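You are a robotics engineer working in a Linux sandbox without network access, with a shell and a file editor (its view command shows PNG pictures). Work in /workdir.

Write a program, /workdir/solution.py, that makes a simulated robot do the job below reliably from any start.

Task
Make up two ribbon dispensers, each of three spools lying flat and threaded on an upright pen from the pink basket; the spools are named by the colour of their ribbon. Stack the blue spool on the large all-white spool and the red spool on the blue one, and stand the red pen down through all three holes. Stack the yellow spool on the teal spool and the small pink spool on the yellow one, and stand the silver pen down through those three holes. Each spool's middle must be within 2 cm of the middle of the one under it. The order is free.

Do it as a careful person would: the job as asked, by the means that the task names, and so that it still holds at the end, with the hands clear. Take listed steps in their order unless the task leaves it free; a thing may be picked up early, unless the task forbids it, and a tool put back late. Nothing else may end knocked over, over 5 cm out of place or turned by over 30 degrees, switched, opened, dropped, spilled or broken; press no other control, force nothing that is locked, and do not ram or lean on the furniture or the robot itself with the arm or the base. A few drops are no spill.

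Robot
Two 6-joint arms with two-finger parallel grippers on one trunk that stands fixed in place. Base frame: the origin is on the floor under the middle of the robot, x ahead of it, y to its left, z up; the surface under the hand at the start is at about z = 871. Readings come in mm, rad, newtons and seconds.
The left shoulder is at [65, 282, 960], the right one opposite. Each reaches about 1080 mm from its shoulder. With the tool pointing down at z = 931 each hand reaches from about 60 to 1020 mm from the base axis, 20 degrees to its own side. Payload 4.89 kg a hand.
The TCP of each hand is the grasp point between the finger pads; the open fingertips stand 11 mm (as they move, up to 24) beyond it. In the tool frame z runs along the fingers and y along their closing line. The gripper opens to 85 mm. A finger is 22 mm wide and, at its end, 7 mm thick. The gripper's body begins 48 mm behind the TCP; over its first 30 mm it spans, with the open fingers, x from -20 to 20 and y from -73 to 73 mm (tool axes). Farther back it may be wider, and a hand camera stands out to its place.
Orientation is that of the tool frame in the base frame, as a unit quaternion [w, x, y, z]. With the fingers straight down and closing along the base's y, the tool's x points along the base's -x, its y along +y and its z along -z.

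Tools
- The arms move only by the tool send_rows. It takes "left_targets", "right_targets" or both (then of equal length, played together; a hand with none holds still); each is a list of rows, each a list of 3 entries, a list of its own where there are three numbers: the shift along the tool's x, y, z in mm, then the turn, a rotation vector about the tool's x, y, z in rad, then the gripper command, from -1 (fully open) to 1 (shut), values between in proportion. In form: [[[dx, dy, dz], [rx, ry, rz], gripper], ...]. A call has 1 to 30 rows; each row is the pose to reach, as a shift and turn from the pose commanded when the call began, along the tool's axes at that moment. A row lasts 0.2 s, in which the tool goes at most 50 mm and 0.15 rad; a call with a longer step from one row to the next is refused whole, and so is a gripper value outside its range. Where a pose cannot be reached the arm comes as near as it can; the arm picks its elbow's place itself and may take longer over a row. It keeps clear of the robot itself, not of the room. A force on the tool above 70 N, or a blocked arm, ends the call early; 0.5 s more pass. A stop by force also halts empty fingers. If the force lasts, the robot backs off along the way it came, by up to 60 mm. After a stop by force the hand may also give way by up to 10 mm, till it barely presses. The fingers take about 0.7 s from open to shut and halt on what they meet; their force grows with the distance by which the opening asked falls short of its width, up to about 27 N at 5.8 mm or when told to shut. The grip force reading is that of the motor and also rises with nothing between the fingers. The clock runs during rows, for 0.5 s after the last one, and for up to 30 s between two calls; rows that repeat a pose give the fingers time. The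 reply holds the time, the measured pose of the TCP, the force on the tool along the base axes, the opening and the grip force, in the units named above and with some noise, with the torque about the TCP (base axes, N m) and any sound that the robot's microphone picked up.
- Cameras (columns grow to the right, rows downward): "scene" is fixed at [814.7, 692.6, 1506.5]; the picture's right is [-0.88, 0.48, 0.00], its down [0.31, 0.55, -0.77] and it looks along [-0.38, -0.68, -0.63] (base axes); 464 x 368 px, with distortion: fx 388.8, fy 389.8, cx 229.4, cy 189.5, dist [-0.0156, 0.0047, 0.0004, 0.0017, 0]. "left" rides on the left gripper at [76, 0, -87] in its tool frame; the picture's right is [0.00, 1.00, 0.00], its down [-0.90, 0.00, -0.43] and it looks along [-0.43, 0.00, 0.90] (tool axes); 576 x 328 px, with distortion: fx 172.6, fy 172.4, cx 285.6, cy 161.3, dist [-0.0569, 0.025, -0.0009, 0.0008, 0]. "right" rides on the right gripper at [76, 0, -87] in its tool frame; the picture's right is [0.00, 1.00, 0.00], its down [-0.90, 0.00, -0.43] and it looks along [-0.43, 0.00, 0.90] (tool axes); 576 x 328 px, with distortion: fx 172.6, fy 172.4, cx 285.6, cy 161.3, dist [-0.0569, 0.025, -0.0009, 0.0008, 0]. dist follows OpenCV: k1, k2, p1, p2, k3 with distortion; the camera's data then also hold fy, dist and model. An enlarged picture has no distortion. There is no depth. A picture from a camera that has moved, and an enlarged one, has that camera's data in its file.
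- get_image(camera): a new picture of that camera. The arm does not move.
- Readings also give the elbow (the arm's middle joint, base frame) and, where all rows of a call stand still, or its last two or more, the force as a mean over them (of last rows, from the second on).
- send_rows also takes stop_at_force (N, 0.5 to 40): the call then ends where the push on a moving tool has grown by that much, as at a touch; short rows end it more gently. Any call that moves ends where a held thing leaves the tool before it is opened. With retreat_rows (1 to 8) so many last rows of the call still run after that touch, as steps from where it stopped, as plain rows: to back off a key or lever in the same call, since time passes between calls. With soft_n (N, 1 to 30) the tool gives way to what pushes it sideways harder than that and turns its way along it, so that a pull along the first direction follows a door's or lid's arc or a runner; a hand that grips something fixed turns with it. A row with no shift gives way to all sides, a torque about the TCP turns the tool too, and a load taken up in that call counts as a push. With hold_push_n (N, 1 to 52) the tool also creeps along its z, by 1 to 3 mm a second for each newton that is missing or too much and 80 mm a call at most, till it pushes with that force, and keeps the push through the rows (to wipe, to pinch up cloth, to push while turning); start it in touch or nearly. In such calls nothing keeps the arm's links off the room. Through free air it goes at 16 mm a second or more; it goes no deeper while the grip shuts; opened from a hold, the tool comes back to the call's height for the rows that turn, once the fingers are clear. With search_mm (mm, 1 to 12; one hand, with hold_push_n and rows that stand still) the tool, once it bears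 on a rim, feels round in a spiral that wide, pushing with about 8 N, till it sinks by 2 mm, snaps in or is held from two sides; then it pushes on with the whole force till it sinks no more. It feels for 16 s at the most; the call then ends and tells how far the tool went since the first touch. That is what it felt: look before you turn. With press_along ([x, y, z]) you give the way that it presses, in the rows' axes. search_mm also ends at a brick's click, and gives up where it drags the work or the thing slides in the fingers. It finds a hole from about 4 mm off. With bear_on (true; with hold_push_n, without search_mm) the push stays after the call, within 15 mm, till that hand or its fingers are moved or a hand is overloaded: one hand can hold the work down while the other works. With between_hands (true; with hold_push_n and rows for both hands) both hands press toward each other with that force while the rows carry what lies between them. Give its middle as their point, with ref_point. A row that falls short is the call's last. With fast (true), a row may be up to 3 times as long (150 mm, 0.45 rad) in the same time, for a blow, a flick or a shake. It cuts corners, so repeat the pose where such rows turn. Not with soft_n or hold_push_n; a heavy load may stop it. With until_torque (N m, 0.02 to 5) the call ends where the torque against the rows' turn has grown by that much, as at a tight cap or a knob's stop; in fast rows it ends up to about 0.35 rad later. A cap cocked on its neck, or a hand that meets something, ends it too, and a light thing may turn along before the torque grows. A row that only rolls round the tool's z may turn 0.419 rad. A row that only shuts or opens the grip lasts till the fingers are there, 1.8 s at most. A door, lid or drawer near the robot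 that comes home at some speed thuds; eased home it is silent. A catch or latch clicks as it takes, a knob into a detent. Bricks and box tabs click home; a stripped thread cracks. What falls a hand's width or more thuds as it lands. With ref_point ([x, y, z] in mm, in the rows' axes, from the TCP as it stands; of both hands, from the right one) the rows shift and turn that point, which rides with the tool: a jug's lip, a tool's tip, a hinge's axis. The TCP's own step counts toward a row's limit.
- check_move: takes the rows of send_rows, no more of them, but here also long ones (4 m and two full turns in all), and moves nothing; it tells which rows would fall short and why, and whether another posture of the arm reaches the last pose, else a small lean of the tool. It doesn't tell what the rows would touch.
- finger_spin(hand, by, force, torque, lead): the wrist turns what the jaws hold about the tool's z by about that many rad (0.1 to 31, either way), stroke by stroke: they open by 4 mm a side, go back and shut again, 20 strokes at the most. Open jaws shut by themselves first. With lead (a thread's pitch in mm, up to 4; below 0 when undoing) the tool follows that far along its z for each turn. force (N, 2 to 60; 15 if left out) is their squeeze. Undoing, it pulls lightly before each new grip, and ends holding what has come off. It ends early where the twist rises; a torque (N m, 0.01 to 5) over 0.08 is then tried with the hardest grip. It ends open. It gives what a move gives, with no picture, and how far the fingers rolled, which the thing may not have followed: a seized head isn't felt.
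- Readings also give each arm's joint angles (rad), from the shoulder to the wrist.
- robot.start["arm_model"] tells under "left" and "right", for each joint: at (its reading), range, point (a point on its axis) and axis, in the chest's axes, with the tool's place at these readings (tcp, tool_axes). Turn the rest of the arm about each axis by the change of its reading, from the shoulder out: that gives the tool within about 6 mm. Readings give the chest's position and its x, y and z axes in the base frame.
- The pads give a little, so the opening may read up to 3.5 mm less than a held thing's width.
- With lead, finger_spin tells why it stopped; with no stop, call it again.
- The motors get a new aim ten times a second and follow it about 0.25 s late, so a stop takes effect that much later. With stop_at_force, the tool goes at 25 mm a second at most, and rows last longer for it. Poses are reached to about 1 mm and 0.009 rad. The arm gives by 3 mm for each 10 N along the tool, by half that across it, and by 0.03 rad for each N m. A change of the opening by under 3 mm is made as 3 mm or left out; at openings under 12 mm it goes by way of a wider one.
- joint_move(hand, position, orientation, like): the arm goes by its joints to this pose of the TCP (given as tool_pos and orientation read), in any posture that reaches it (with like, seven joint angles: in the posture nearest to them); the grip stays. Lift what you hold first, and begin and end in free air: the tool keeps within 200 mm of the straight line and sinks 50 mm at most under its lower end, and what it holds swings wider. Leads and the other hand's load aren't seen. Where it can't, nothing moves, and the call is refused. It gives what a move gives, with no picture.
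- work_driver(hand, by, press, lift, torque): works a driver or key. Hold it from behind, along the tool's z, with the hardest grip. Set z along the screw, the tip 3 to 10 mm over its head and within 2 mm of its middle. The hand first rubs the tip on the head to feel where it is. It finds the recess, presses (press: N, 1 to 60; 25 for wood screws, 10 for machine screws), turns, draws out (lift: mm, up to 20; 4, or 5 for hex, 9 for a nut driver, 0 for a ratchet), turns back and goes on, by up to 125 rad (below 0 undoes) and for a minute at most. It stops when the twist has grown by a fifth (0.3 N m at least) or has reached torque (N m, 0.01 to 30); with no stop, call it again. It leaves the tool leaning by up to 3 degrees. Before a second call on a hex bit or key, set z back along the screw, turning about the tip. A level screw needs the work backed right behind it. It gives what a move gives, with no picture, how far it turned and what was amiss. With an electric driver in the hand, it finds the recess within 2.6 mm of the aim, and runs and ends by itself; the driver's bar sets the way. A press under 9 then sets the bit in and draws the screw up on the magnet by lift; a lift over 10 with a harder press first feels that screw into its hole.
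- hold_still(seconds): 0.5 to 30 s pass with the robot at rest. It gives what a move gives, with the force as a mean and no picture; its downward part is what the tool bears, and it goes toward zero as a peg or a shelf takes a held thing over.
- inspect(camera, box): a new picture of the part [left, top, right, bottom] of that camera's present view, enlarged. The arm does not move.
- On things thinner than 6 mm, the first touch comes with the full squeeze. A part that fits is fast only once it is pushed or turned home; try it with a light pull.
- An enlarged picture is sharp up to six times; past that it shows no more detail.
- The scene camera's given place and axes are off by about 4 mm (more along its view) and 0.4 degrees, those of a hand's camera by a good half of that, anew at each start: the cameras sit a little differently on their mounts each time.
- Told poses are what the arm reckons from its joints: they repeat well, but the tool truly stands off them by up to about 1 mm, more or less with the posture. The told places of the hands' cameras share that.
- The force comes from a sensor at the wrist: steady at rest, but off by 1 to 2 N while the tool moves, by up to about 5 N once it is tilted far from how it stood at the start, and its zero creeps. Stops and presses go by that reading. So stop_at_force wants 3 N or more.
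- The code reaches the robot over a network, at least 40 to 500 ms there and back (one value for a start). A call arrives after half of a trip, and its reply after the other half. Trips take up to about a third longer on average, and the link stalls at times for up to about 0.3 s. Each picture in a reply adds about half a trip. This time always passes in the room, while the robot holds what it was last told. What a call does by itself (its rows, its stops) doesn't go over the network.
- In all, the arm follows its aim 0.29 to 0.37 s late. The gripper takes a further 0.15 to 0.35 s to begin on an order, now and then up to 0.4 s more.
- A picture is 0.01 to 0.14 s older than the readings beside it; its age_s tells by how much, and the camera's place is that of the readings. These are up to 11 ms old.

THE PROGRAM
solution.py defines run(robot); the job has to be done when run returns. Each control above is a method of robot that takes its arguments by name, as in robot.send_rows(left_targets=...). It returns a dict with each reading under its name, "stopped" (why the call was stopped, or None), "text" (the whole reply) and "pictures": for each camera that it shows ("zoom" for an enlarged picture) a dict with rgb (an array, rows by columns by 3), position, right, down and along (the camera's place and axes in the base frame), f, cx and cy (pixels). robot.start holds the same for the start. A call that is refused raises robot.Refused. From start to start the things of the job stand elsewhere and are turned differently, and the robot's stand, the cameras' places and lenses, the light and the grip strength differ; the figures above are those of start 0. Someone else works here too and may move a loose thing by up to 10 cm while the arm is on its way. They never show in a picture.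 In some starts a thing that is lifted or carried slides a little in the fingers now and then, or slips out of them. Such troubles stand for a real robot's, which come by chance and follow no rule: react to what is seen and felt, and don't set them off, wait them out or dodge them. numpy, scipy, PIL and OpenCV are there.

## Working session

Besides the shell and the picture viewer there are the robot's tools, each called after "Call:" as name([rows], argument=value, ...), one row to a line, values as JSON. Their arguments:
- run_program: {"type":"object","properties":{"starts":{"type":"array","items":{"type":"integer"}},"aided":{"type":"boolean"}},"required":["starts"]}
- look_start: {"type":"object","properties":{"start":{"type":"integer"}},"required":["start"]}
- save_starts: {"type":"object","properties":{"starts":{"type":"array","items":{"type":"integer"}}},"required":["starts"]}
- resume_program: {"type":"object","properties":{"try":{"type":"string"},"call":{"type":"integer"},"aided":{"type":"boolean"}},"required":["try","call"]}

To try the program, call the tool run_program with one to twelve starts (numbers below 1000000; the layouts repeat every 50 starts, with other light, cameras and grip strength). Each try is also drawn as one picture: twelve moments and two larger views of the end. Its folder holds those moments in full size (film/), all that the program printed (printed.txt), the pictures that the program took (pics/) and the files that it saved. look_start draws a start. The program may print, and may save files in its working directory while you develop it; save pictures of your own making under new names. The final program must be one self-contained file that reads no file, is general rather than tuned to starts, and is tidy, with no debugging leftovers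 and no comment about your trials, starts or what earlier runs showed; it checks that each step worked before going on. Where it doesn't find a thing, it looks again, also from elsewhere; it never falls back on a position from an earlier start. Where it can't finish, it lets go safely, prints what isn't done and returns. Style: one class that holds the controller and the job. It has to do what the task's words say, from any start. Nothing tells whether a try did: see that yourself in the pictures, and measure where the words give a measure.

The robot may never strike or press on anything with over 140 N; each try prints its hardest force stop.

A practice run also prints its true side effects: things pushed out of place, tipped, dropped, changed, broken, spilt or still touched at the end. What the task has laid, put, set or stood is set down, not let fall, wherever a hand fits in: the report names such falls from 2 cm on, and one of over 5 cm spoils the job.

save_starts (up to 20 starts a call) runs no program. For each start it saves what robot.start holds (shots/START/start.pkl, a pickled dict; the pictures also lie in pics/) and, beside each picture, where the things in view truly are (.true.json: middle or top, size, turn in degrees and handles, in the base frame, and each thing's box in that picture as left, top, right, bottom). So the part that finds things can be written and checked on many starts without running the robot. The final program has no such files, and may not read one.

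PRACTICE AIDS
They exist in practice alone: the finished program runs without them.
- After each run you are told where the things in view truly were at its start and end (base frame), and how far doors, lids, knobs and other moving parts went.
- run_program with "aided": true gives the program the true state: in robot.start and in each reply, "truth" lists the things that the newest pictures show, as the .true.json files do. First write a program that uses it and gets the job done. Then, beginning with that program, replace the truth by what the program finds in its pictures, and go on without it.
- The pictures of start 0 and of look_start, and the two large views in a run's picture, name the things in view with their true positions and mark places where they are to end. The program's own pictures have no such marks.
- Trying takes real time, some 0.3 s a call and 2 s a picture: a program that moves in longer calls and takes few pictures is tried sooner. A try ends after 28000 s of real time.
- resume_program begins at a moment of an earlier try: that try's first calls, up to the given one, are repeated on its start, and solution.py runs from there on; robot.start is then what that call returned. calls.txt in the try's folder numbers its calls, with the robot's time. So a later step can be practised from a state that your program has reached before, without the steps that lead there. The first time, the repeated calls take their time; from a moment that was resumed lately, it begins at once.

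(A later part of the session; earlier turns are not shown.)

Call:
run_program(starts=[116,117,118,119,120,121,122,123,124,125,126,127], aided=true)

```text
start 116: the program ran to its end; ended at 385 s after 181 calls; force stops 0; side effects: none; picture: runs/017_start116/film.png
truly, at the start (base frame, mm): ribbon spool middle [741.0, 312.0, 881.0], turned 33.0 degrees; ribbon spool middle [630.0, 190.0, 896.0], turned -90.0 degrees; ribbon spool middle [514.0, 321.0, 878.0], turned 31.0 degrees; ribbon spool middle [622.0, 300.0, 881.0], turned 178.0 degrees; ribbon spool middle [770.0, 160.0, 893.0], turned -90.0 degrees; ribbon spool middle [522.0, 102.0, 883.0], turned -100.0 degrees; pen middle [681.0, -346.0, 952.0], turned -98.0 degrees; pen middle [682.0, -282.0, 947.0], turned -91.0 degrees; glue stick cap middle [572.0, -280.0, 967.0], turned -90.0 degrees; glue stick middle [572.0, -280.0, 915.0], turned -90.0 degrees; wristwatch middle [548.0, -139.0, 877.0], turned -82.0 degrees; lipstick case middle [578.0, -193.0, 882.0], turned -96.0 degrees; pattern packet middle [610.0, -492.0, 1111.0], turned -76.0 degrees; bag of foam balls middle [600.0, -513.0, 1162.0], turned -90.0 degrees; magazine middle [591.0, -517.0, 1105.0], turned -88.0 degrees; clasp box middle [687.0, -80.0, 928.0], turned -75.0 degrees
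truly, at the end (base frame, mm): ribbon spool middle [631.0, 190.0, 931.0], turned 32.0 degrees; ribbon spool middle [630.0, 190.0, 896.0], turned -90.0 degrees; ribbon spool middle [632.0, 189.0, 948.0], turned 31.0 degrees; ribbon spool middle [770.0, 159.0, 926.0], turned 177.0 degrees; ribbon spool middle [770.0, 160.0, 893.0], turned -90.0 degrees; ribbon spool middle [771.0, 159.0, 948.0], turned -98.0 degrees; pen middle [771.0, 160.0, 956.0], turned -77.0 degrees; pen middle [633.0, 191.0, 946.0], turned -81.0 degrees; bag of foam balls middle [600.0, -513.0, 1162.0], turned -90.0 degrees; glue stick cap middle [572.0, -280.0, 967.0], turned -90.0 degrees; pattern packet middle [610.0, -492.0, 1111.0], turned -76.0 degrees; magazine middle [591.0, -517.0, 1105.0], turned -88.0 degrees; magazine middle [591.0, -519.0, 1099.0], turned -94.0 degrees; magazine middle [591.0, -527.0, 1091.0], turned -94.0 degrees; book middle [587.0, -527.0, 1069.0], turned -90.0 degrees; magazine middle [596.0, -507.0, 1048.0], turned -94.0 degrees
end calls 181 pics 54 sim 385 standing ['silver pen', 'red pen'] {'transfer': 5, 'locate': 1, 'lean_over': 2, 'sight_pen': 2, 'pick_up_pen': 0, 'lay_pen': 0, 'lay_flat': 0}

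start 117: the program ran to its end; ended at 366 s after 183 calls; force stops 0; side effects: none; picture: runs/017_start117/film.png
truly, at the start (base frame, mm): ribbon spool middle [840.0, 323.0, 881.0], turned 115.0 degrees; ribbon spool middle [730.0, 240.0, 896.0], turned -90.0 degrees; ribbon spool middle [639.0, 347.0, 878.0], turned -120.0 degrees; ribbon spool middle [740.0, 350.0, 881.0], turned -90.0 degrees; ribbon spool middle [870.0, 210.0, 893.0], turned -90.0 degrees; ribbon spool middle [582.0, 161.0, 883.0], turned -92.0 degrees; pen middle [781.0, -296.0, 952.0], turned -98.0 degrees; pen middle [782.0, -232.0, 947.0], turned -91.0 degrees; glue stick cap middle [672.0, -230.0, 967.0], turned -90.0 degrees; glue stick middle [672.0, -230.0, 915.0], turned -90.0 degrees; wristwatch middle [648.0, -89.0, 877.0], turned -82.0 degrees; lipstick case middle [678.0, -143.0, 882.0], turned -96.0 degrees; wired bead ring middle [676.0, 15.0, 877.0], turned -90.0 degrees; clasp box middle [787.0, -30.0, 928.0], turned -75.0 degrees; pink pen basket middle [745.0, -240.0, 900.0], turned -92.0 degrees; pin box middle [785.0, -28.0, 908.0], turned -40.0 degrees
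truly, at the end (base frame, mm): ribbon spool middle [731.0, 240.0, 931.0], turned 114.0 degrees; ribbon spool middle [730.0, 240.0, 896.0], turned -90.0 degrees; ribbon spool middle [732.0, 241.0, 948.0], turned -118.0 degrees; ribbon spool middle [870.0, 210.0, 926.0], turned -90.0 degrees; ribbon spool middle [870.0, 210.0, 893.0], turned -90.0 degrees; ribbon spool middle [870.0, 211.0, 948.0], turned -94.0 degrees; pen middle [870.0, 211.0, 956.0], turned -70.0 degrees; pen middle [732.0, 242.0, 946.0], turned -80.0 degrees; bag of foam balls middle [700.0, -463.0, 1162.0], turned -90.0 degrees; magazine middle [691.0, -467.0, 1105.0], turned -88.0 degrees; pattern packet middle [710.0, -442.0, 1111.0], turned -76.0 degrees; magazine middle [691.0, -469.0, 1099.0], turned -94.0 degrees; magazine middle [691.0, -477.0, 1091.0], turned -94.0 degrees; book middle [687.0, -477.0, 1069.0], turned -90.0 degrees; glue stick cap middle [672.0, -230.0, 967.0], turned -90.0 degrees; magazine middle [696.0, -457.0, 1048.0], turned -94.0 degrees
end calls 183 pics 54 sim 366 standing ['silver pen', 'red pen'] {'transfer': 5, 'locate': 1, 'lean_over': 2, 'sight_pen': 2, 'pick_up_pen': 0, 'lay_pen': 0, 'lay_flat': 0}

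start 118: the program ran to its end; ended at 448 s after 181 calls; force stops 0; side effects: none; picture: runs/017_start118/film.png
truly, at the start (base frame, mm): ribbon spool middle [773.0, 332.0, 881.0], turned -90.0 degrees; ribbon spool middle [647.0, 243.0, 896.0], turned -9.0 degrees; ribbon spool middle [516.0, 359.0, 878.0], turned 36.0 degrees; ribbon spool middle [638.0, 334.0, 881.0], turned 84.0 degrees; ribbon spool middle [796.0, 201.0, 893.0], turned -81.0 degrees; ribbon spool middle [531.0, 124.0, 883.0], turned -154.0 degrees; pen middle [681.0, -296.0, 952.0], turned -98.0 degrees; pen middle [682.0, -232.0, 947.0], turned -91.0 degrees; glue stick cap middle [572.0, -230.0, 967.0], turned -90.0 degrees; wristwatch middle [548.0, -89.0, 877.0], turned -82.0 degrees; glue stick middle [572.0, -230.0, 915.0], turned -90.0 degrees; lipstick case middle [578.0, -143.0, 882.0], turned -96.0 degrees; key middle [629.0, 102.0, 876.0], turned -50.0 degrees; wired bead ring middle [576.0, 15.0, 877.0], turned -90.0 degrees; wired bead ring middle [669.0, 151.0, 877.0], turned -70.0 degrees; key middle [611.0, 52.0, 876.0], turned -70.0 degrees
truly, at the end (base frame, mm): ribbon spool middle [648.0, 243.0, 931.0], turned -89.0 degrees; ribbon spool middle [647.0, 243.0, 896.0], turned -8.0 degrees; ribbon spool middle [648.0, 243.0, 948.0], turned 34.0 degrees; ribbon spool middle [796.0, 201.0, 926.0], turned 86.0 degrees; ribbon spool middle [796.0, 201.0, 893.0], turned -81.0 degrees; ribbon spool middle [797.0, 201.0, 948.0], turned -155.0 degrees; pen middle [798.0, 201.0, 956.0], turned -78.0 degrees; pen middle [652.0, 237.0, 946.0], turned -79.0 degrees; bag of foam balls middle [600.0, -463.0, 1162.0], turned -90.0 degrees; pattern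 packet middle [610.0, -442.0, 1111.0], turned -76.0 degrees; magazine middle [591.0, -467.0, 1105.0], turned -88.0 degrees; magazine middle [591.0, -469.0, 1099.0], turned -94.0 degrees; magazine middle [591.0, -477.0, 1091.0], turned -94.0 degrees; book middle [587.0, -477.0, 1069.0], turned -90.0 degrees; magazine middle [595.0, -457.0, 1048.0], turned -94.0 degrees; glue stick cap middle [572.0, -230.0, 967.0], turned -90.0 degrees
end calls 181 pics 54 sim 448 standing ['silver pen', 'red pen'] {'transfer': 4, 'locate': 1, 'lean_over': 2, 'sight_pen': 2, 'pick_up_pen': 0, 'lay_pen': 0, 'lay_flat': 0}

start 119: the program ran to its end; ended at 382 s after 174 calls; force stops 0; side effects: none; picture: runs/017_start119/film.png
truly, at the start (base frame, mm): ribbon spool middle [760.0, 290.0, 881.0], turned -90.0 degrees; ribbon spool middle [644.0, 192.0, 896.0], turned 165.0 degrees; ribbon spool middle [520.0, 280.0, 878.0], turned -90.0 degrees; ribbon spool middle [639.0, 323.0, 881.0], turned -52.0 degrees; ribbon spool middle [795.0, 133.0, 893.0], turned 178.0 degrees; ribbon spool middle [534.0, 127.0, 883.0], turned -162.0 degrees; pen middle [681.0, -346.0, 952.0], turned -98.0 degrees; pen middle [682.0, -282.0, 947.0], turned -91.0 degrees; glue stick cap middle [572.0, -280.0, 967.0], turned -90.0 degrees; glue stick middle [572.0, -280.0, 915.0], turned -90.0 degrees; lipstick case middle [578.0, -193.0, 882.0], turned -96.0 degrees; wristwatch middle [548.0, -139.0, 877.0], turned -82.0 degrees; pattern packet middle [610.0, -492.0, 1111.0], turned -76.0 degrees; pink pen basket middle [645.0, -290.0, 900.0], turned -92.0 degrees; button jar lid middle [788.0, -285.0, 1050.0], turned -90.0 degrees; bag of foam balls middle [600.0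, -513.0, 1162.0], turned -90.0 degrees
truly, at the end (base frame, mm): ribbon spool middle [644.0, 191.0, 931.0], turned -89.0 degrees; ribbon spool middle [644.0, 192.0, 896.0], turned 165.0 degrees; ribbon spool middle [645.0, 191.0, 948.0], turned -89.0 degrees; ribbon spool middle [796.0, 132.0, 926.0], turned -52.0 degrees; ribbon spool middle [795.0, 133.0, 893.0], turned 178.0 degrees; ribbon spool middle [797.0, 132.0, 948.0], turned -161.0 degrees; pen middle [798.0, 131.0, 956.0], turned -63.0 degrees; pen middle [645.0, 192.0, 946.0], turned -73.0 degrees; bag of foam balls middle [600.0, -513.0, 1162.0], turned -90.0 degrees; glue stick cap middle [572.0, -280.0, 967.0], turned -90.0 degrees; pattern packet middle [610.0, -492.0, 1111.0], turned -76.0 degrees; magazine middle [591.0, -517.0, 1105.0], turned -88.0 degrees; magazine middle [591.0, -519.0, 1099.0], turned -94.0 degrees; magazine middle [591.0, -527.0, 1091.0], turned -94.0 degrees; book middle [587.0, -527.0, 1069.0], turned -90.0 degrees; magazine middle [595.0, -507.0, 1048.0], turned -94.0 degrees
end calls 174 pics 50 sim 381 standing ['silver pen', 'red pen'] {'transfer': 4, 'locate': 0, 'lean_over': 2, 'sight_pen': 2, 'pick_up_pen': 0, 'lay_pen': 0, 'lay_flat': 0}

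start 120: the program ran to its end; ended at 410 s after 182 calls; force stops 0; side effects: none; picture: runs/017_start120/film.png
truly, at the start (base frame, mm): ribbon spool middle [805.0, 313.0, 881.0], turned -176.0 degrees; ribbon spool middle [690.0, 205.0, 896.0], turned 105.0 degrees; ribbon spool middle [589.0, 326.0, 878.0], turned 4.0 degrees; ribbon spool middle [690.0, 300.0, 881.0], turned -90.0 degrees; ribbon spool middle [820.0, 160.0, 893.0], turned -90.0 degrees; ribbon spool middle [541.0, 173.0, 883.0], turned -68.0 degrees; pen middle [731.0, -346.0, 952.0], turned -98.0 degrees; pen middle [732.0, -282.0, 947.0], turned -91.0 degrees; glue stick cap middle [622.0, -280.0, 967.0], turned -90.0 degrees; glue stick middle [622.0, -280.0, 915.0], turned -90.0 degrees; wristwatch middle [598.0, -139.0, 877.0], turned -82.0 degrees; lipstick case middle [628.0, -193.0, 882.0], turned -96.0 degrees; wired bead ring middle [626.0, -35.0, 877.0], turned -90.0 degrees; pattern packet middle [660.0, -492.0, 1111.0], turned -76.0 degrees; clasp box middle [736.0, -80.0, 928.0], turned -75.0 degrees; bag of foam balls middle [650.0, -513.0, 1162.0], turned -90.0 degrees
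truly, at the end (base frame, mm): ribbon spool middle [689.0, 205.0, 931.0], turned -178.0 degrees; ribbon spool middle [690.0, 205.0, 896.0], turned 105.0 degrees; ribbon spool middle [689.0, 205.0, 948.0], turned 4.0 degrees; ribbon spool middle [820.0, 160.0, 926.0], turned -90.0 degrees; ribbon spool middle [820.0, 160.0, 893.0], turned -90.0 degrees; ribbon spool middle [820.0, 160.0, 948.0], turned -67.0 degrees; pen middle [820.0, 159.0, 956.0], turned -81.0 degrees; pen middle [689.0, 205.0, 946.0], turned -81.0 degrees; glue stick cap middle [622.0, -280.0, 967.0], turned -90.0 degrees; bag of foam balls middle [650.0, -513.0, 1162.0], turned -90.0 degrees; pattern packet middle [660.0, -492.0, 1111.0], turned -76.0 degrees; magazine middle [641.0, -517.0, 1105.0], turned -88.0 degrees; magazine middle [641.0, -519.0, 1099.0], turned -94.0 degrees; magazine middle [641.0, -527.0, 1091.0], turned -94.0 degrees; book middle [637.0, -527.0, 1069.0], turned -90.0 degrees; magazine middle [645.0, -507.0, 1048.0], turned -94.0 degrees
end calls 182 pics 54 sim 409 standing ['silver pen', 'red pen'] {'transfer': 5, 'locate': 1, 'lean_over': 2, 'sight_pen': 2, 'pick_up_pen': 0, 'lay_pen': 0, 'lay_flat': 0}

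start 121: the program ran to its end; ended at 371 s after 174 calls; force stops 0; side effects: none; picture: runs/017_start121/film.png
truly, at the start (base frame, mm): ribbon spool middle [860.0, 290.0, 881.0], turned -90.0 degrees; ribbon spool middle [730.0, 190.0, 896.0], turned -90.0 degrees; ribbon spool middle [616.0, 324.0, 878.0], turned -93.0 degrees; ribbon spool middle [761.0, 296.0, 881.0], turned 63.0 degrees; ribbon spool middle [870.0, 160.0, 893.0], turned -90.0 degrees; ribbon spool middle [617.0, 98.0, 883.0], turned -61.0 degrees; pen middle [781.0, -346.0, 952.0], turned -98.0 degrees; pen middle [782.0, -282.0, 947.0], turned -91.0 degrees; glue stick cap middle [672.0, -280.0, 967.0], turned -90.0 degrees; glue stick middle [672.0, -280.0, 915.0], turned -90.0 degrees; wristwatch middle [648.0, -139.0, 877.0], turned -82.0 degrees; lipstick case middle [678.0, -193.0, 882.0], turned -96.0 degrees; wired bead ring middle [676.0, -35.0, 877.0], turned -90.0 degrees; pattern packet middle [710.0, -492.0, 1111.0], turned -76.0 degrees; clasp box middle [787.0, -80.0, 928.0], turned -75.0 degrees; pink pen basket middle [745.0, -290.0, 900.0], turned -92.0 degrees
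truly, at the end (base frame, mm): ribbon spool middle [731.0, 189.0, 931.0], turned -90.0 degrees; ribbon spool middle [730.0, 190.0, 896.0], turned -90.0 degrees; ribbon spool middle [732.0, 189.0, 948.0], turned -93.0 degrees; ribbon spool middle [871.0, 160.0, 926.0], turned 64.0 degrees; ribbon spool middle [870.0, 160.0, 893.0], turned -90.0 degrees; ribbon spool middle [872.0, 160.0, 948.0], turned -61.0 degrees; pen middle [871.0, 160.0, 956.0], turned -64.0 degrees; pen middle [727.0, 195.0, 946.0], turned -79.0 degrees; glue stick cap middle [672.0, -280.0, 967.0], turned -90.0 degrees; bag of foam balls middle [700.0, -513.0, 1162.0], turned -90.0 degrees; pattern packet middle [710.0, -492.0, 1111.0], turned -76.0 degrees; magazine middle [691.0, -517.0, 1105.0], turned -88.0 degrees; magazine middle [691.0, -519.0, 1099.0], turned -94.0 degrees; magazine middle [691.0, -527.0, 1091.0], turned -94.0 degrees; book middle [687.0, -527.0, 1069.0], turned -90.0 degrees; magazine middle [696.0, -507.0, 1048.0], turned -94.0 degrees
end calls 174 pics 50 sim 370 standing ['silver pen', 'red pen'] {'transfer': 4, 'locate': 0, 'lean_over': 2, 'sight_pen': 2, 'pick_up_pen': 0, 'lay_pen': 0, 'lay_flat': 0}

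start 122: the program ran to its end; ended at 331 s after 174 calls; force stops 0; side effects: none; picture: runs/017_start122/film.png
truly, at the start (base frame, mm): ribbon spool middle [797.0, 267.0, 881.0], turned -124.0 degrees; ribbon spool middle [680.0, 190.0, 896.0], turned -90.0 degrees; ribbon spool middle [574.0, 240.0, 878.0], turned -28.0 degrees; ribbon spool middle [682.0, 307.0, 881.0], turned 100.0 degrees; ribbon spool middle [820.0, 160.0, 893.0], turned -90.0 degrees; ribbon spool middle [559.0, 83.0, 883.0], turned 174.0 degrees; pen middle [731.0, -346.0, 952.0], turned -98.0 degrees; pen middle [732.0, -282.0, 947.0], turned -91.0 degrees; glue stick cap middle [622.0, -280.0, 967.0], turned -90.0 degrees; glue stick middle [622.0, -280.0, 915.0], turned -90.0 degrees; pattern packet middle [660.0, -492.0, 1111.0], turned -76.0 degrees; bag of foam balls middle [650.0, -513.0, 1162.0], turned -90.0 degrees; magazine middle [641.0, -517.0, 1105.0], turned -88.0 degrees; lipstick case middle [628.0, -193.0, 882.0], turned -96.0 degrees; magazine middle [641.0, -519.0, 1099.0], turned -94.0 degrees; wristwatch middle [598.0, -139.0, 877.0], turned -82.0 degrees
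truly, at the end (base frame, mm): ribbon spool middle [680.0, 190.0, 931.0], turned -129.0 degrees; ribbon spool middle [680.0, 190.0, 896.0], turned -90.0 degrees; ribbon spool middle [680.0, 189.0, 948.0], turned -27.0 degrees; ribbon spool middle [820.0, 159.0, 926.0], turned 104.0 degrees; ribbon spool middle [820.0, 160.0, 893.0], turned -90.0 degrees; ribbon spool middle [821.0, 159.0, 948.0], turned 173.0 degrees; pen middle [820.0, 159.0, 956.0], turned -80.0 degrees; pen middle [681.0, 190.0, 946.0], turned -83.0 degrees; glue stick cap middle [622.0, -280.0, 967.0], turned -90.0 degrees; bag of foam balls middle [650.0, -513.0, 1162.0], turned -90.0 degrees; pattern packet middle [660.0, -492.0, 1111.0], turned -76.0 degrees; magazine middle [641.0, -517.0, 1105.0], turned -88.0 degrees; magazine middle [641.0, -519.0, 1099.0], turned -94.0 degrees; magazine middle [641.0, -527.0, 1091.0], turned -94.0 degrees; book middle [637.0, -527.0, 1069.0], turned -90.0 degrees; magazine middle [645.0, -507.0, 1048.0], turned -94.0 degrees
end calls 174 pics 50 sim 331 standing ['silver pen', 'red pen'] {'transfer': 4, 'locate': 0, 'lean_over': 2, 'sight_pen': 2, 'pick_up_pen': 0, 'lay_pen': 0, 'lay_flat': 0}

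start 123: the program ran to its end; ended at 436 s after 192 calls; force stops 0; side effects: none; picture: runs/017_start123/film.png
truly, at the start (base frame, mm): ribbon spool middle [760.0, 290.0, 881.0], turned -90.0 degrees; ribbon spool middle [647.0, 200.0, 896.0], turned -144.0 degrees; ribbon spool middle [523.0, 302.0, 878.0], turned 52.0 degrees; ribbon spool middle [641.0, 310.0, 881.0], turned -43.0 degrees; ribbon spool middle [770.0, 160.0, 893.0], turned -90.0 degrees; ribbon spool middle [522.0, 175.0, 883.0], turned -8.0 degrees; pen middle [681.0, -346.0, 952.0], turned -98.0 degrees; pen middle [682.0, -282.0, 947.0], turned -91.0 degrees; glue stick cap middle [572.0, -280.0, 967.0], turned -90.0 degrees; glue stick middle [572.0, -280.0, 915.0], turned -90.0 degrees; wristwatch middle [548.0, -139.0, 877.0], turned -82.0 degrees; lipstick case middle [578.0, -193.0, 882.0], turned -96.0 degrees; wired bead ring middle [576.0, -35.0, 877.0], turned -90.0 degrees; clasp box middle [687.0, -80.0, 928.0], turned -75.0 degrees; pin box middle [685.0, -78.0, 908.0], turned -40.0 degrees; pattern packet middle [610.0, -492.0, 1111.0], turned -76.0 degrees
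truly, at the end (base frame, mm): ribbon spool middle [648.0, 200.0, 931.0], turned -92.0 degrees; ribbon spool middle [647.0, 200.0, 896.0], turned -144.0 degrees; ribbon spool middle [649.0, 200.0, 948.0], turned 53.0 degrees; ribbon spool middle [770.0, 160.0, 926.0], turned -43.0 degrees; ribbon spool middle [770.0, 160.0, 893.0], turned -90.0 degrees; ribbon spool middle [770.0, 160.0, 948.0], turned -14.0 degrees; pen middle [770.0, 160.0, 956.0], turned -83.0 degrees; pen middle [649.0, 202.0, 946.0], turned -70.0 degrees; bag of foam balls middle [600.0, -513.0, 1162.0], turned -90.0 degrees; glue stick cap middle [572.0, -280.0, 967.0], turned -90.0 degrees; pattern packet middle [610.0, -492.0, 1111.0], turned -76.0 degrees; magazine middle [591.0, -517.0, 1105.0], turned -88.0 degrees; magazine middle [591.0, -519.0, 1099.0], turned -94.0 degrees; magazine middle [591.0, -527.0, 1091.0], turned -94.0 degrees; book middle [587.0, -527.0, 1069.0], turned -90.0 degrees; magazine middle [596.0, -507.0, 1048.0], turned -94.0 degrees
#57 125.4 l [598.9, 147.5, 984.1] F [0.3, -0.3, 0.3] w 0.0 rows 16  stopped in row 8 (left hand): the held thing left the tool; the commanded pose is now the measured one 
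end calls 192 pics 57 sim 436 standing ['silver pen', 'red pen'] {'transfer': 5, 'locate': 2, 'lean_over': 2, 'sight_pen': 2, 'pick_up_pen': 0, 'lay_pen': 0, 'lay_flat': 0}

start 124: the program ran to its end; ended at 396 s after 174 calls; force stops 0; side effects: none; picture: runs/017_start124/film.png
truly, at the start (base frame, mm): ribbon spool middle [803.0, 310.0, 881.0], turned -16.0 degrees; ribbon spool middle [680.0, 240.0, 896.0], turned -90.0 degrees; ribbon spool middle [594.0, 369.0, 878.0], turned 173.0 degrees; ribbon spool middle [694.0, 330.0, 881.0], turned 96.0 degrees; ribbon spool middle [820.0, 210.0, 893.0], turned -90.0 degrees; ribbon spool middle [599.0, 158.0, 883.0], turned 26.0 degrees; pen middle [731.0, -296.0, 952.0], turned -98.0 degrees; pen middle [732.0, -232.0, 947.0], turned -91.0 degrees; glue stick cap middle [622.0, -230.0, 967.0], turned -90.0 degrees; wristwatch middle [598.0, -89.0, 877.0], turned -82.0 degrees; glue stick middle [622.0, -230.0, 915.0], turned -90.0 degrees; lipstick case middle [628.0, -143.0, 882.0], turned -96.0 degrees; wired bead ring middle [626.0, 15.0, 877.0], turned -90.0 degrees; clasp box middle [737.0, -30.0, 928.0], turned -75.0 degrees; wired bead ring middle [719.0, 151.0, 877.0], turned -70.0 degrees; pink pen basket middle [695.0, -240.0, 900.0], turned -92.0 degrees
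truly, at the end (base frame, mm): ribbon spool middle [680.0, 240.0, 931.0], turned -13.0 degrees; ribbon spool middle [680.0, 240.0, 896.0], turned -90.0 degrees; ribbon spool middle [680.0, 239.0, 948.0], turned 171.0 degrees; ribbon spool middle [821.0, 210.0, 926.0], turned 95.0 degrees; ribbon spool middle [820.0, 210.0, 893.0], turned -90.0 degrees; ribbon spool middle [823.0, 209.0, 948.0], turned 42.0 degrees; pen middle [821.0, 209.0, 956.0], turned -79.0 degrees; pen middle [678.0, 235.0, 946.0], turned -79.0 degrees; bag of foam balls middle [650.0, -463.0, 1162.0], turned -90.0 degrees; pattern packet middle [660.0, -442.0, 1111.0], turned -76.0 degrees; magazine middle [641.0, -467.0, 1105.0], turned -88.0 degrees; magazine middle [641.0, -469.0, 1099.0], turned -94.0 degrees; magazine middle [641.0, -477.0, 1091.0], turned -94.0 degrees; book middle [637.0, -477.0, 1069.0], turned -90.0 degrees; glue stick cap middle [622.0, -230.0, 967.0], turned -90.0 degrees; magazine middle [646.0, -457.0, 1048.0], turned -94.0 degrees
end calls 174 pics 50 sim 396 standing ['silver pen', 'red pen'] {'transfer': 4, 'locate': 0, 'lean_over': 2, 'sight_pen': 2, 'pick_up_pen': 0, 'lay_pen': 0, 'lay_flat': 0}

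start 125: the program ran to its end; ended at 380 s after 182 calls; force stops 0; side effects: none; picture: runs/017_start125/film.png
truly, at the start (base frame, mm): ribbon spool middle [810.0, 290.0, 881.0], turned -90.0 degrees; ribbon spool middle [680.0, 190.0, 896.0], turned -90.0 degrees; ribbon spool middle [576.0, 207.0, 878.0], turned 115.0 degrees; ribbon spool middle [706.0, 334.0, 881.0], turned 3.0 degrees; ribbon spool middle [850.0, 136.0, 893.0], turned 7.0 degrees; ribbon spool middle [587.0, 68.0, 883.0], turned 80.0 degrees; pen middle [731.0, -346.0, 952.0], turned -98.0 degrees; pen middle [732.0, -282.0, 947.0], turned -91.0 degrees; glue stick cap middle [622.0, -280.0, 967.0], turned -90.0 degrees; bag of foam balls middle [650.0, -513.0, 1162.0], turned -90.0 degrees; pattern packet middle [660.0, -492.0, 1111.0], turned -76.0 degrees; magazine middle [641.0, -517.0, 1105.0], turned -88.0 degrees; magazine middle [641.0, -519.0, 1099.0], turned -94.0 degrees; glue stick middle [622.0, -280.0, 915.0], turned -90.0 degrees; magazine middle [641.0, -527.0, 1091.0], turned -94.0 degrees; magazine middle [646.0, -507.0, 1048.0], turned -94.0 degrees
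truly, at the end (base frame, mm): ribbon spool middle [680.0, 191.0, 931.0], turned -89.0 degrees; ribbon spool middle [680.0, 190.0, 896.0], turned -90.0 degrees; ribbon spool middle [679.0, 190.0, 948.0], turned 115.0 degrees; ribbon spool middle [849.0, 137.0, 926.0], turned 3.0 degrees; ribbon spool middle [850.0, 136.0, 893.0], turned 8.0 degrees; ribbon spool middle [848.0, 136.0, 948.0], turned 73.0 degrees; pen middle [848.0, 136.0, 956.0], turned -60.0 degrees; pen middle [679.0, 189.0, 946.0], turned -68.0 degrees; glue stick cap middle [622.0, -280.0, 967.0], turned -90.0 degrees; bag of foam balls middle [650.0, -513.0, 1162.0], turned -90.0 degrees; pattern packet middle [660.0, -492.0, 1111.0], turned -76.0 degrees; magazine middle [641.0, -517.0, 1105.0], turned -88.0 degrees; magazine middle [641.0, -519.0, 1099.0], turned -94.0 degrees; magazine middle [641.0, -527.0, 1091.0], turned -94.0 degrees; book middle [637.0, -527.0, 1069.0], turned -90.0 degrees; magazine middle [646.0, -507.0, 1048.0], turned -94.0 degrees
end calls 182 pics 54 sim 380 standing ['silver pen', 'red pen'] {'transfer': 5, 'locate': 1, 'lean_over': 2, 'sight_pen': 2, 'pick_up_pen': 0, 'lay_pen': 0, 'lay_flat': 0}

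start 126: the program ran to its end; ended at 363 s after 179 calls; force stops 0; side effects: none; picture: runs/017_start126/film.png
truly, at the start (base frame, mm): ribbon spool middle [878.0, 367.0, 881.0], turned 95.0 degrees; ribbon spool middle [730.0, 240.0, 896.0], turned -90.0 degrees; ribbon spool middle [619.0, 315.0, 878.0], turned -8.0 degrees; ribbon spool middle [769.0, 346.0, 881.0], turned -86.0 degrees; ribbon spool middle [866.0, 197.0, 893.0], turned -63.0 degrees; ribbon spool middle [590.0, 158.0, 883.0], turned -70.0 degrees; pen middle [781.0, -296.0, 952.0], turned -98.0 degrees; pen middle [782.0, -232.0, 947.0], turned -91.0 degrees; glue stick cap middle [672.0, -230.0, 967.0], turned -90.0 degrees; wristwatch middle [648.0, -89.0, 877.0], turned -82.0 degrees; glue stick middle [672.0, -230.0, 915.0], turned -90.0 degrees; lipstick case middle [678.0, -143.0, 882.0], turned -96.0 degrees; wired bead ring middle [676.0, 15.0, 877.0], turned -90.0 degrees; clasp box middle [787.0, -30.0, 928.0], turned -75.0 degrees; pink pen basket middle [745.0, -240.0, 900.0], turned -92.0 degrees; key middle [711.0, 52.0, 876.0], turned -70.0 degrees
truly, at the end (base frame, mm): ribbon spool middle [730.0, 241.0, 931.0], turned 96.0 degrees; ribbon spool middle [730.0, 240.0, 896.0], turned -90.0 degrees; ribbon spool middle [729.0, 242.0, 948.0], turned -9.0 degrees; ribbon spool middle [866.0, 198.0, 926.0], turned -87.0 degrees; ribbon spool middle [866.0, 197.0, 893.0], turned -63.0 degrees; ribbon spool middle [865.0, 197.0, 948.0], turned -70.0 degrees; pen middle [865.0, 197.0, 956.0], turned -68.0 degrees; pen middle [729.0, 241.0, 946.0], turned -76.0 degrees; bag of foam balls middle [700.0, -463.0, 1162.0], turned -90.0 degrees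; magazine middle [691.0, -467.0, 1105.0], turned -88.0 degrees; pattern packet middle [710.0, -442.0, 1111.0], turned -76.0 degrees; magazine middle [691.0, -469.0, 1099.0], turned -94.0 degrees; magazine middle [691.0, -477.0, 1091.0], turned -94.0 degrees; book middle [687.0, -477.0, 1069.0], turned -90.0 degrees; glue stick cap middle [672.0, -230.0, 967.0], turned -90.0 degrees; magazine middle [696.0, -457.0, 1048.0], turned -94.0 degrees
end calls 179 pics 53 sim 363 standing ['silver pen', 'red pen'] {'transfer': 4, 'locate': 1, 'lean_over': 2, 'sight_pen': 2, 'pick_up_pen': 0, 'lay_pen': 0, 'lay_flat': 0}

start 127: the program ran to its end; ended at 375 s after 175 calls; force stops 0; side effects: none; picture: runs/017_start127/film.png
truly, at the start (base frame, mm): ribbon spool middle [860.0, 340.0, 881.0], turned -90.0 degrees; ribbon spool middle [730.0, 240.0, 896.0], turned -90.0 degrees; ribbon spool middle [627.0, 280.0, 878.0], turned 83.0 degrees; ribbon spool middle [754.0, 373.0, 881.0], turned 147.0 degrees; ribbon spool middle [915.0, 196.0, 893.0], turned -10.0 degrees; ribbon spool middle [634.0, 92.0, 883.0], turned -83.0 degrees; pen middle [781.0, -296.0, 952.0], turned -98.0 degrees; pen middle [782.0, -232.0, 947.0], turned -91.0 degrees; glue stick cap middle [672.0, -230.0, 967.0], turned -90.0 degrees; glue stick middle [672.0, -230.0, 915.0], turned -90.0 degrees; bag of foam balls middle [700.0, -463.0, 1162.0], turned -90.0 degrees; pattern packet middle [710.0, -442.0, 1111.0], turned -76.0 degrees; wired bead ring middle [769.0, 151.0, 877.0], turned -70.0 degrees; wristwatch middle [648.0, -89.0, 877.0], turned -82.0 degrees; key middle [729.0, 102.0, 876.0], turned -50.0 degrees; lipstick case middle [678.0, -143.0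, 882.0], turned -96.0 degrees
truly, at the end (base frame, mm): ribbon spool middle [731.0, 239.0, 931.0], turned -89.0 degrees; ribbon spool middle [730.0, 240.0, 896.0], turned -90.0 degrees; ribbon spool middle [731.0, 240.0, 948.0], turned 84.0 degrees; ribbon spool middle [915.0, 196.0, 926.0], turned 147.0 degrees; ribbon spool middle [915.0, 196.0, 893.0], turned -10.0 degrees; ribbon spool middle [915.0, 196.0, 948.0], turned -83.0 degrees; pen middle [915.0, 195.0, 956.0], turned -66.0 degrees; pen middle [731.0, 240.0, 946.0], turned -79.0 degrees; bag of foam balls middle [700.0, -463.0, 1162.0], turned -90.0 degrees; magazine middle [691.0, -467.0, 1105.0], turned -88.0 degrees; pattern packet middle [710.0, -442.0, 1111.0], turned -76.0 degrees; magazine middle [691.0, -469.0, 1099.0], turned -94.0 degrees; magazine middle [691.0, -477.0, 1091.0], turned -94.0 degrees; book middle [687.0, -477.0, 1069.0], turned -90.0 degrees; glue stick cap middle [672.0, -230.0, 967.0], turned -90.0 degrees; magazine middle [696.0, -457.0, 1048.0], turned -94.0 degrees
end calls 175 pics 50 sim 375 standing ['silver pen', 'red pen'] {'transfer': 4, 'locate': 0, 'lean_over': 2, 'sight_pen': 2, 'pick_up_pen': 0, 'lay_pen': 0, 'lay_flat': 0}
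```

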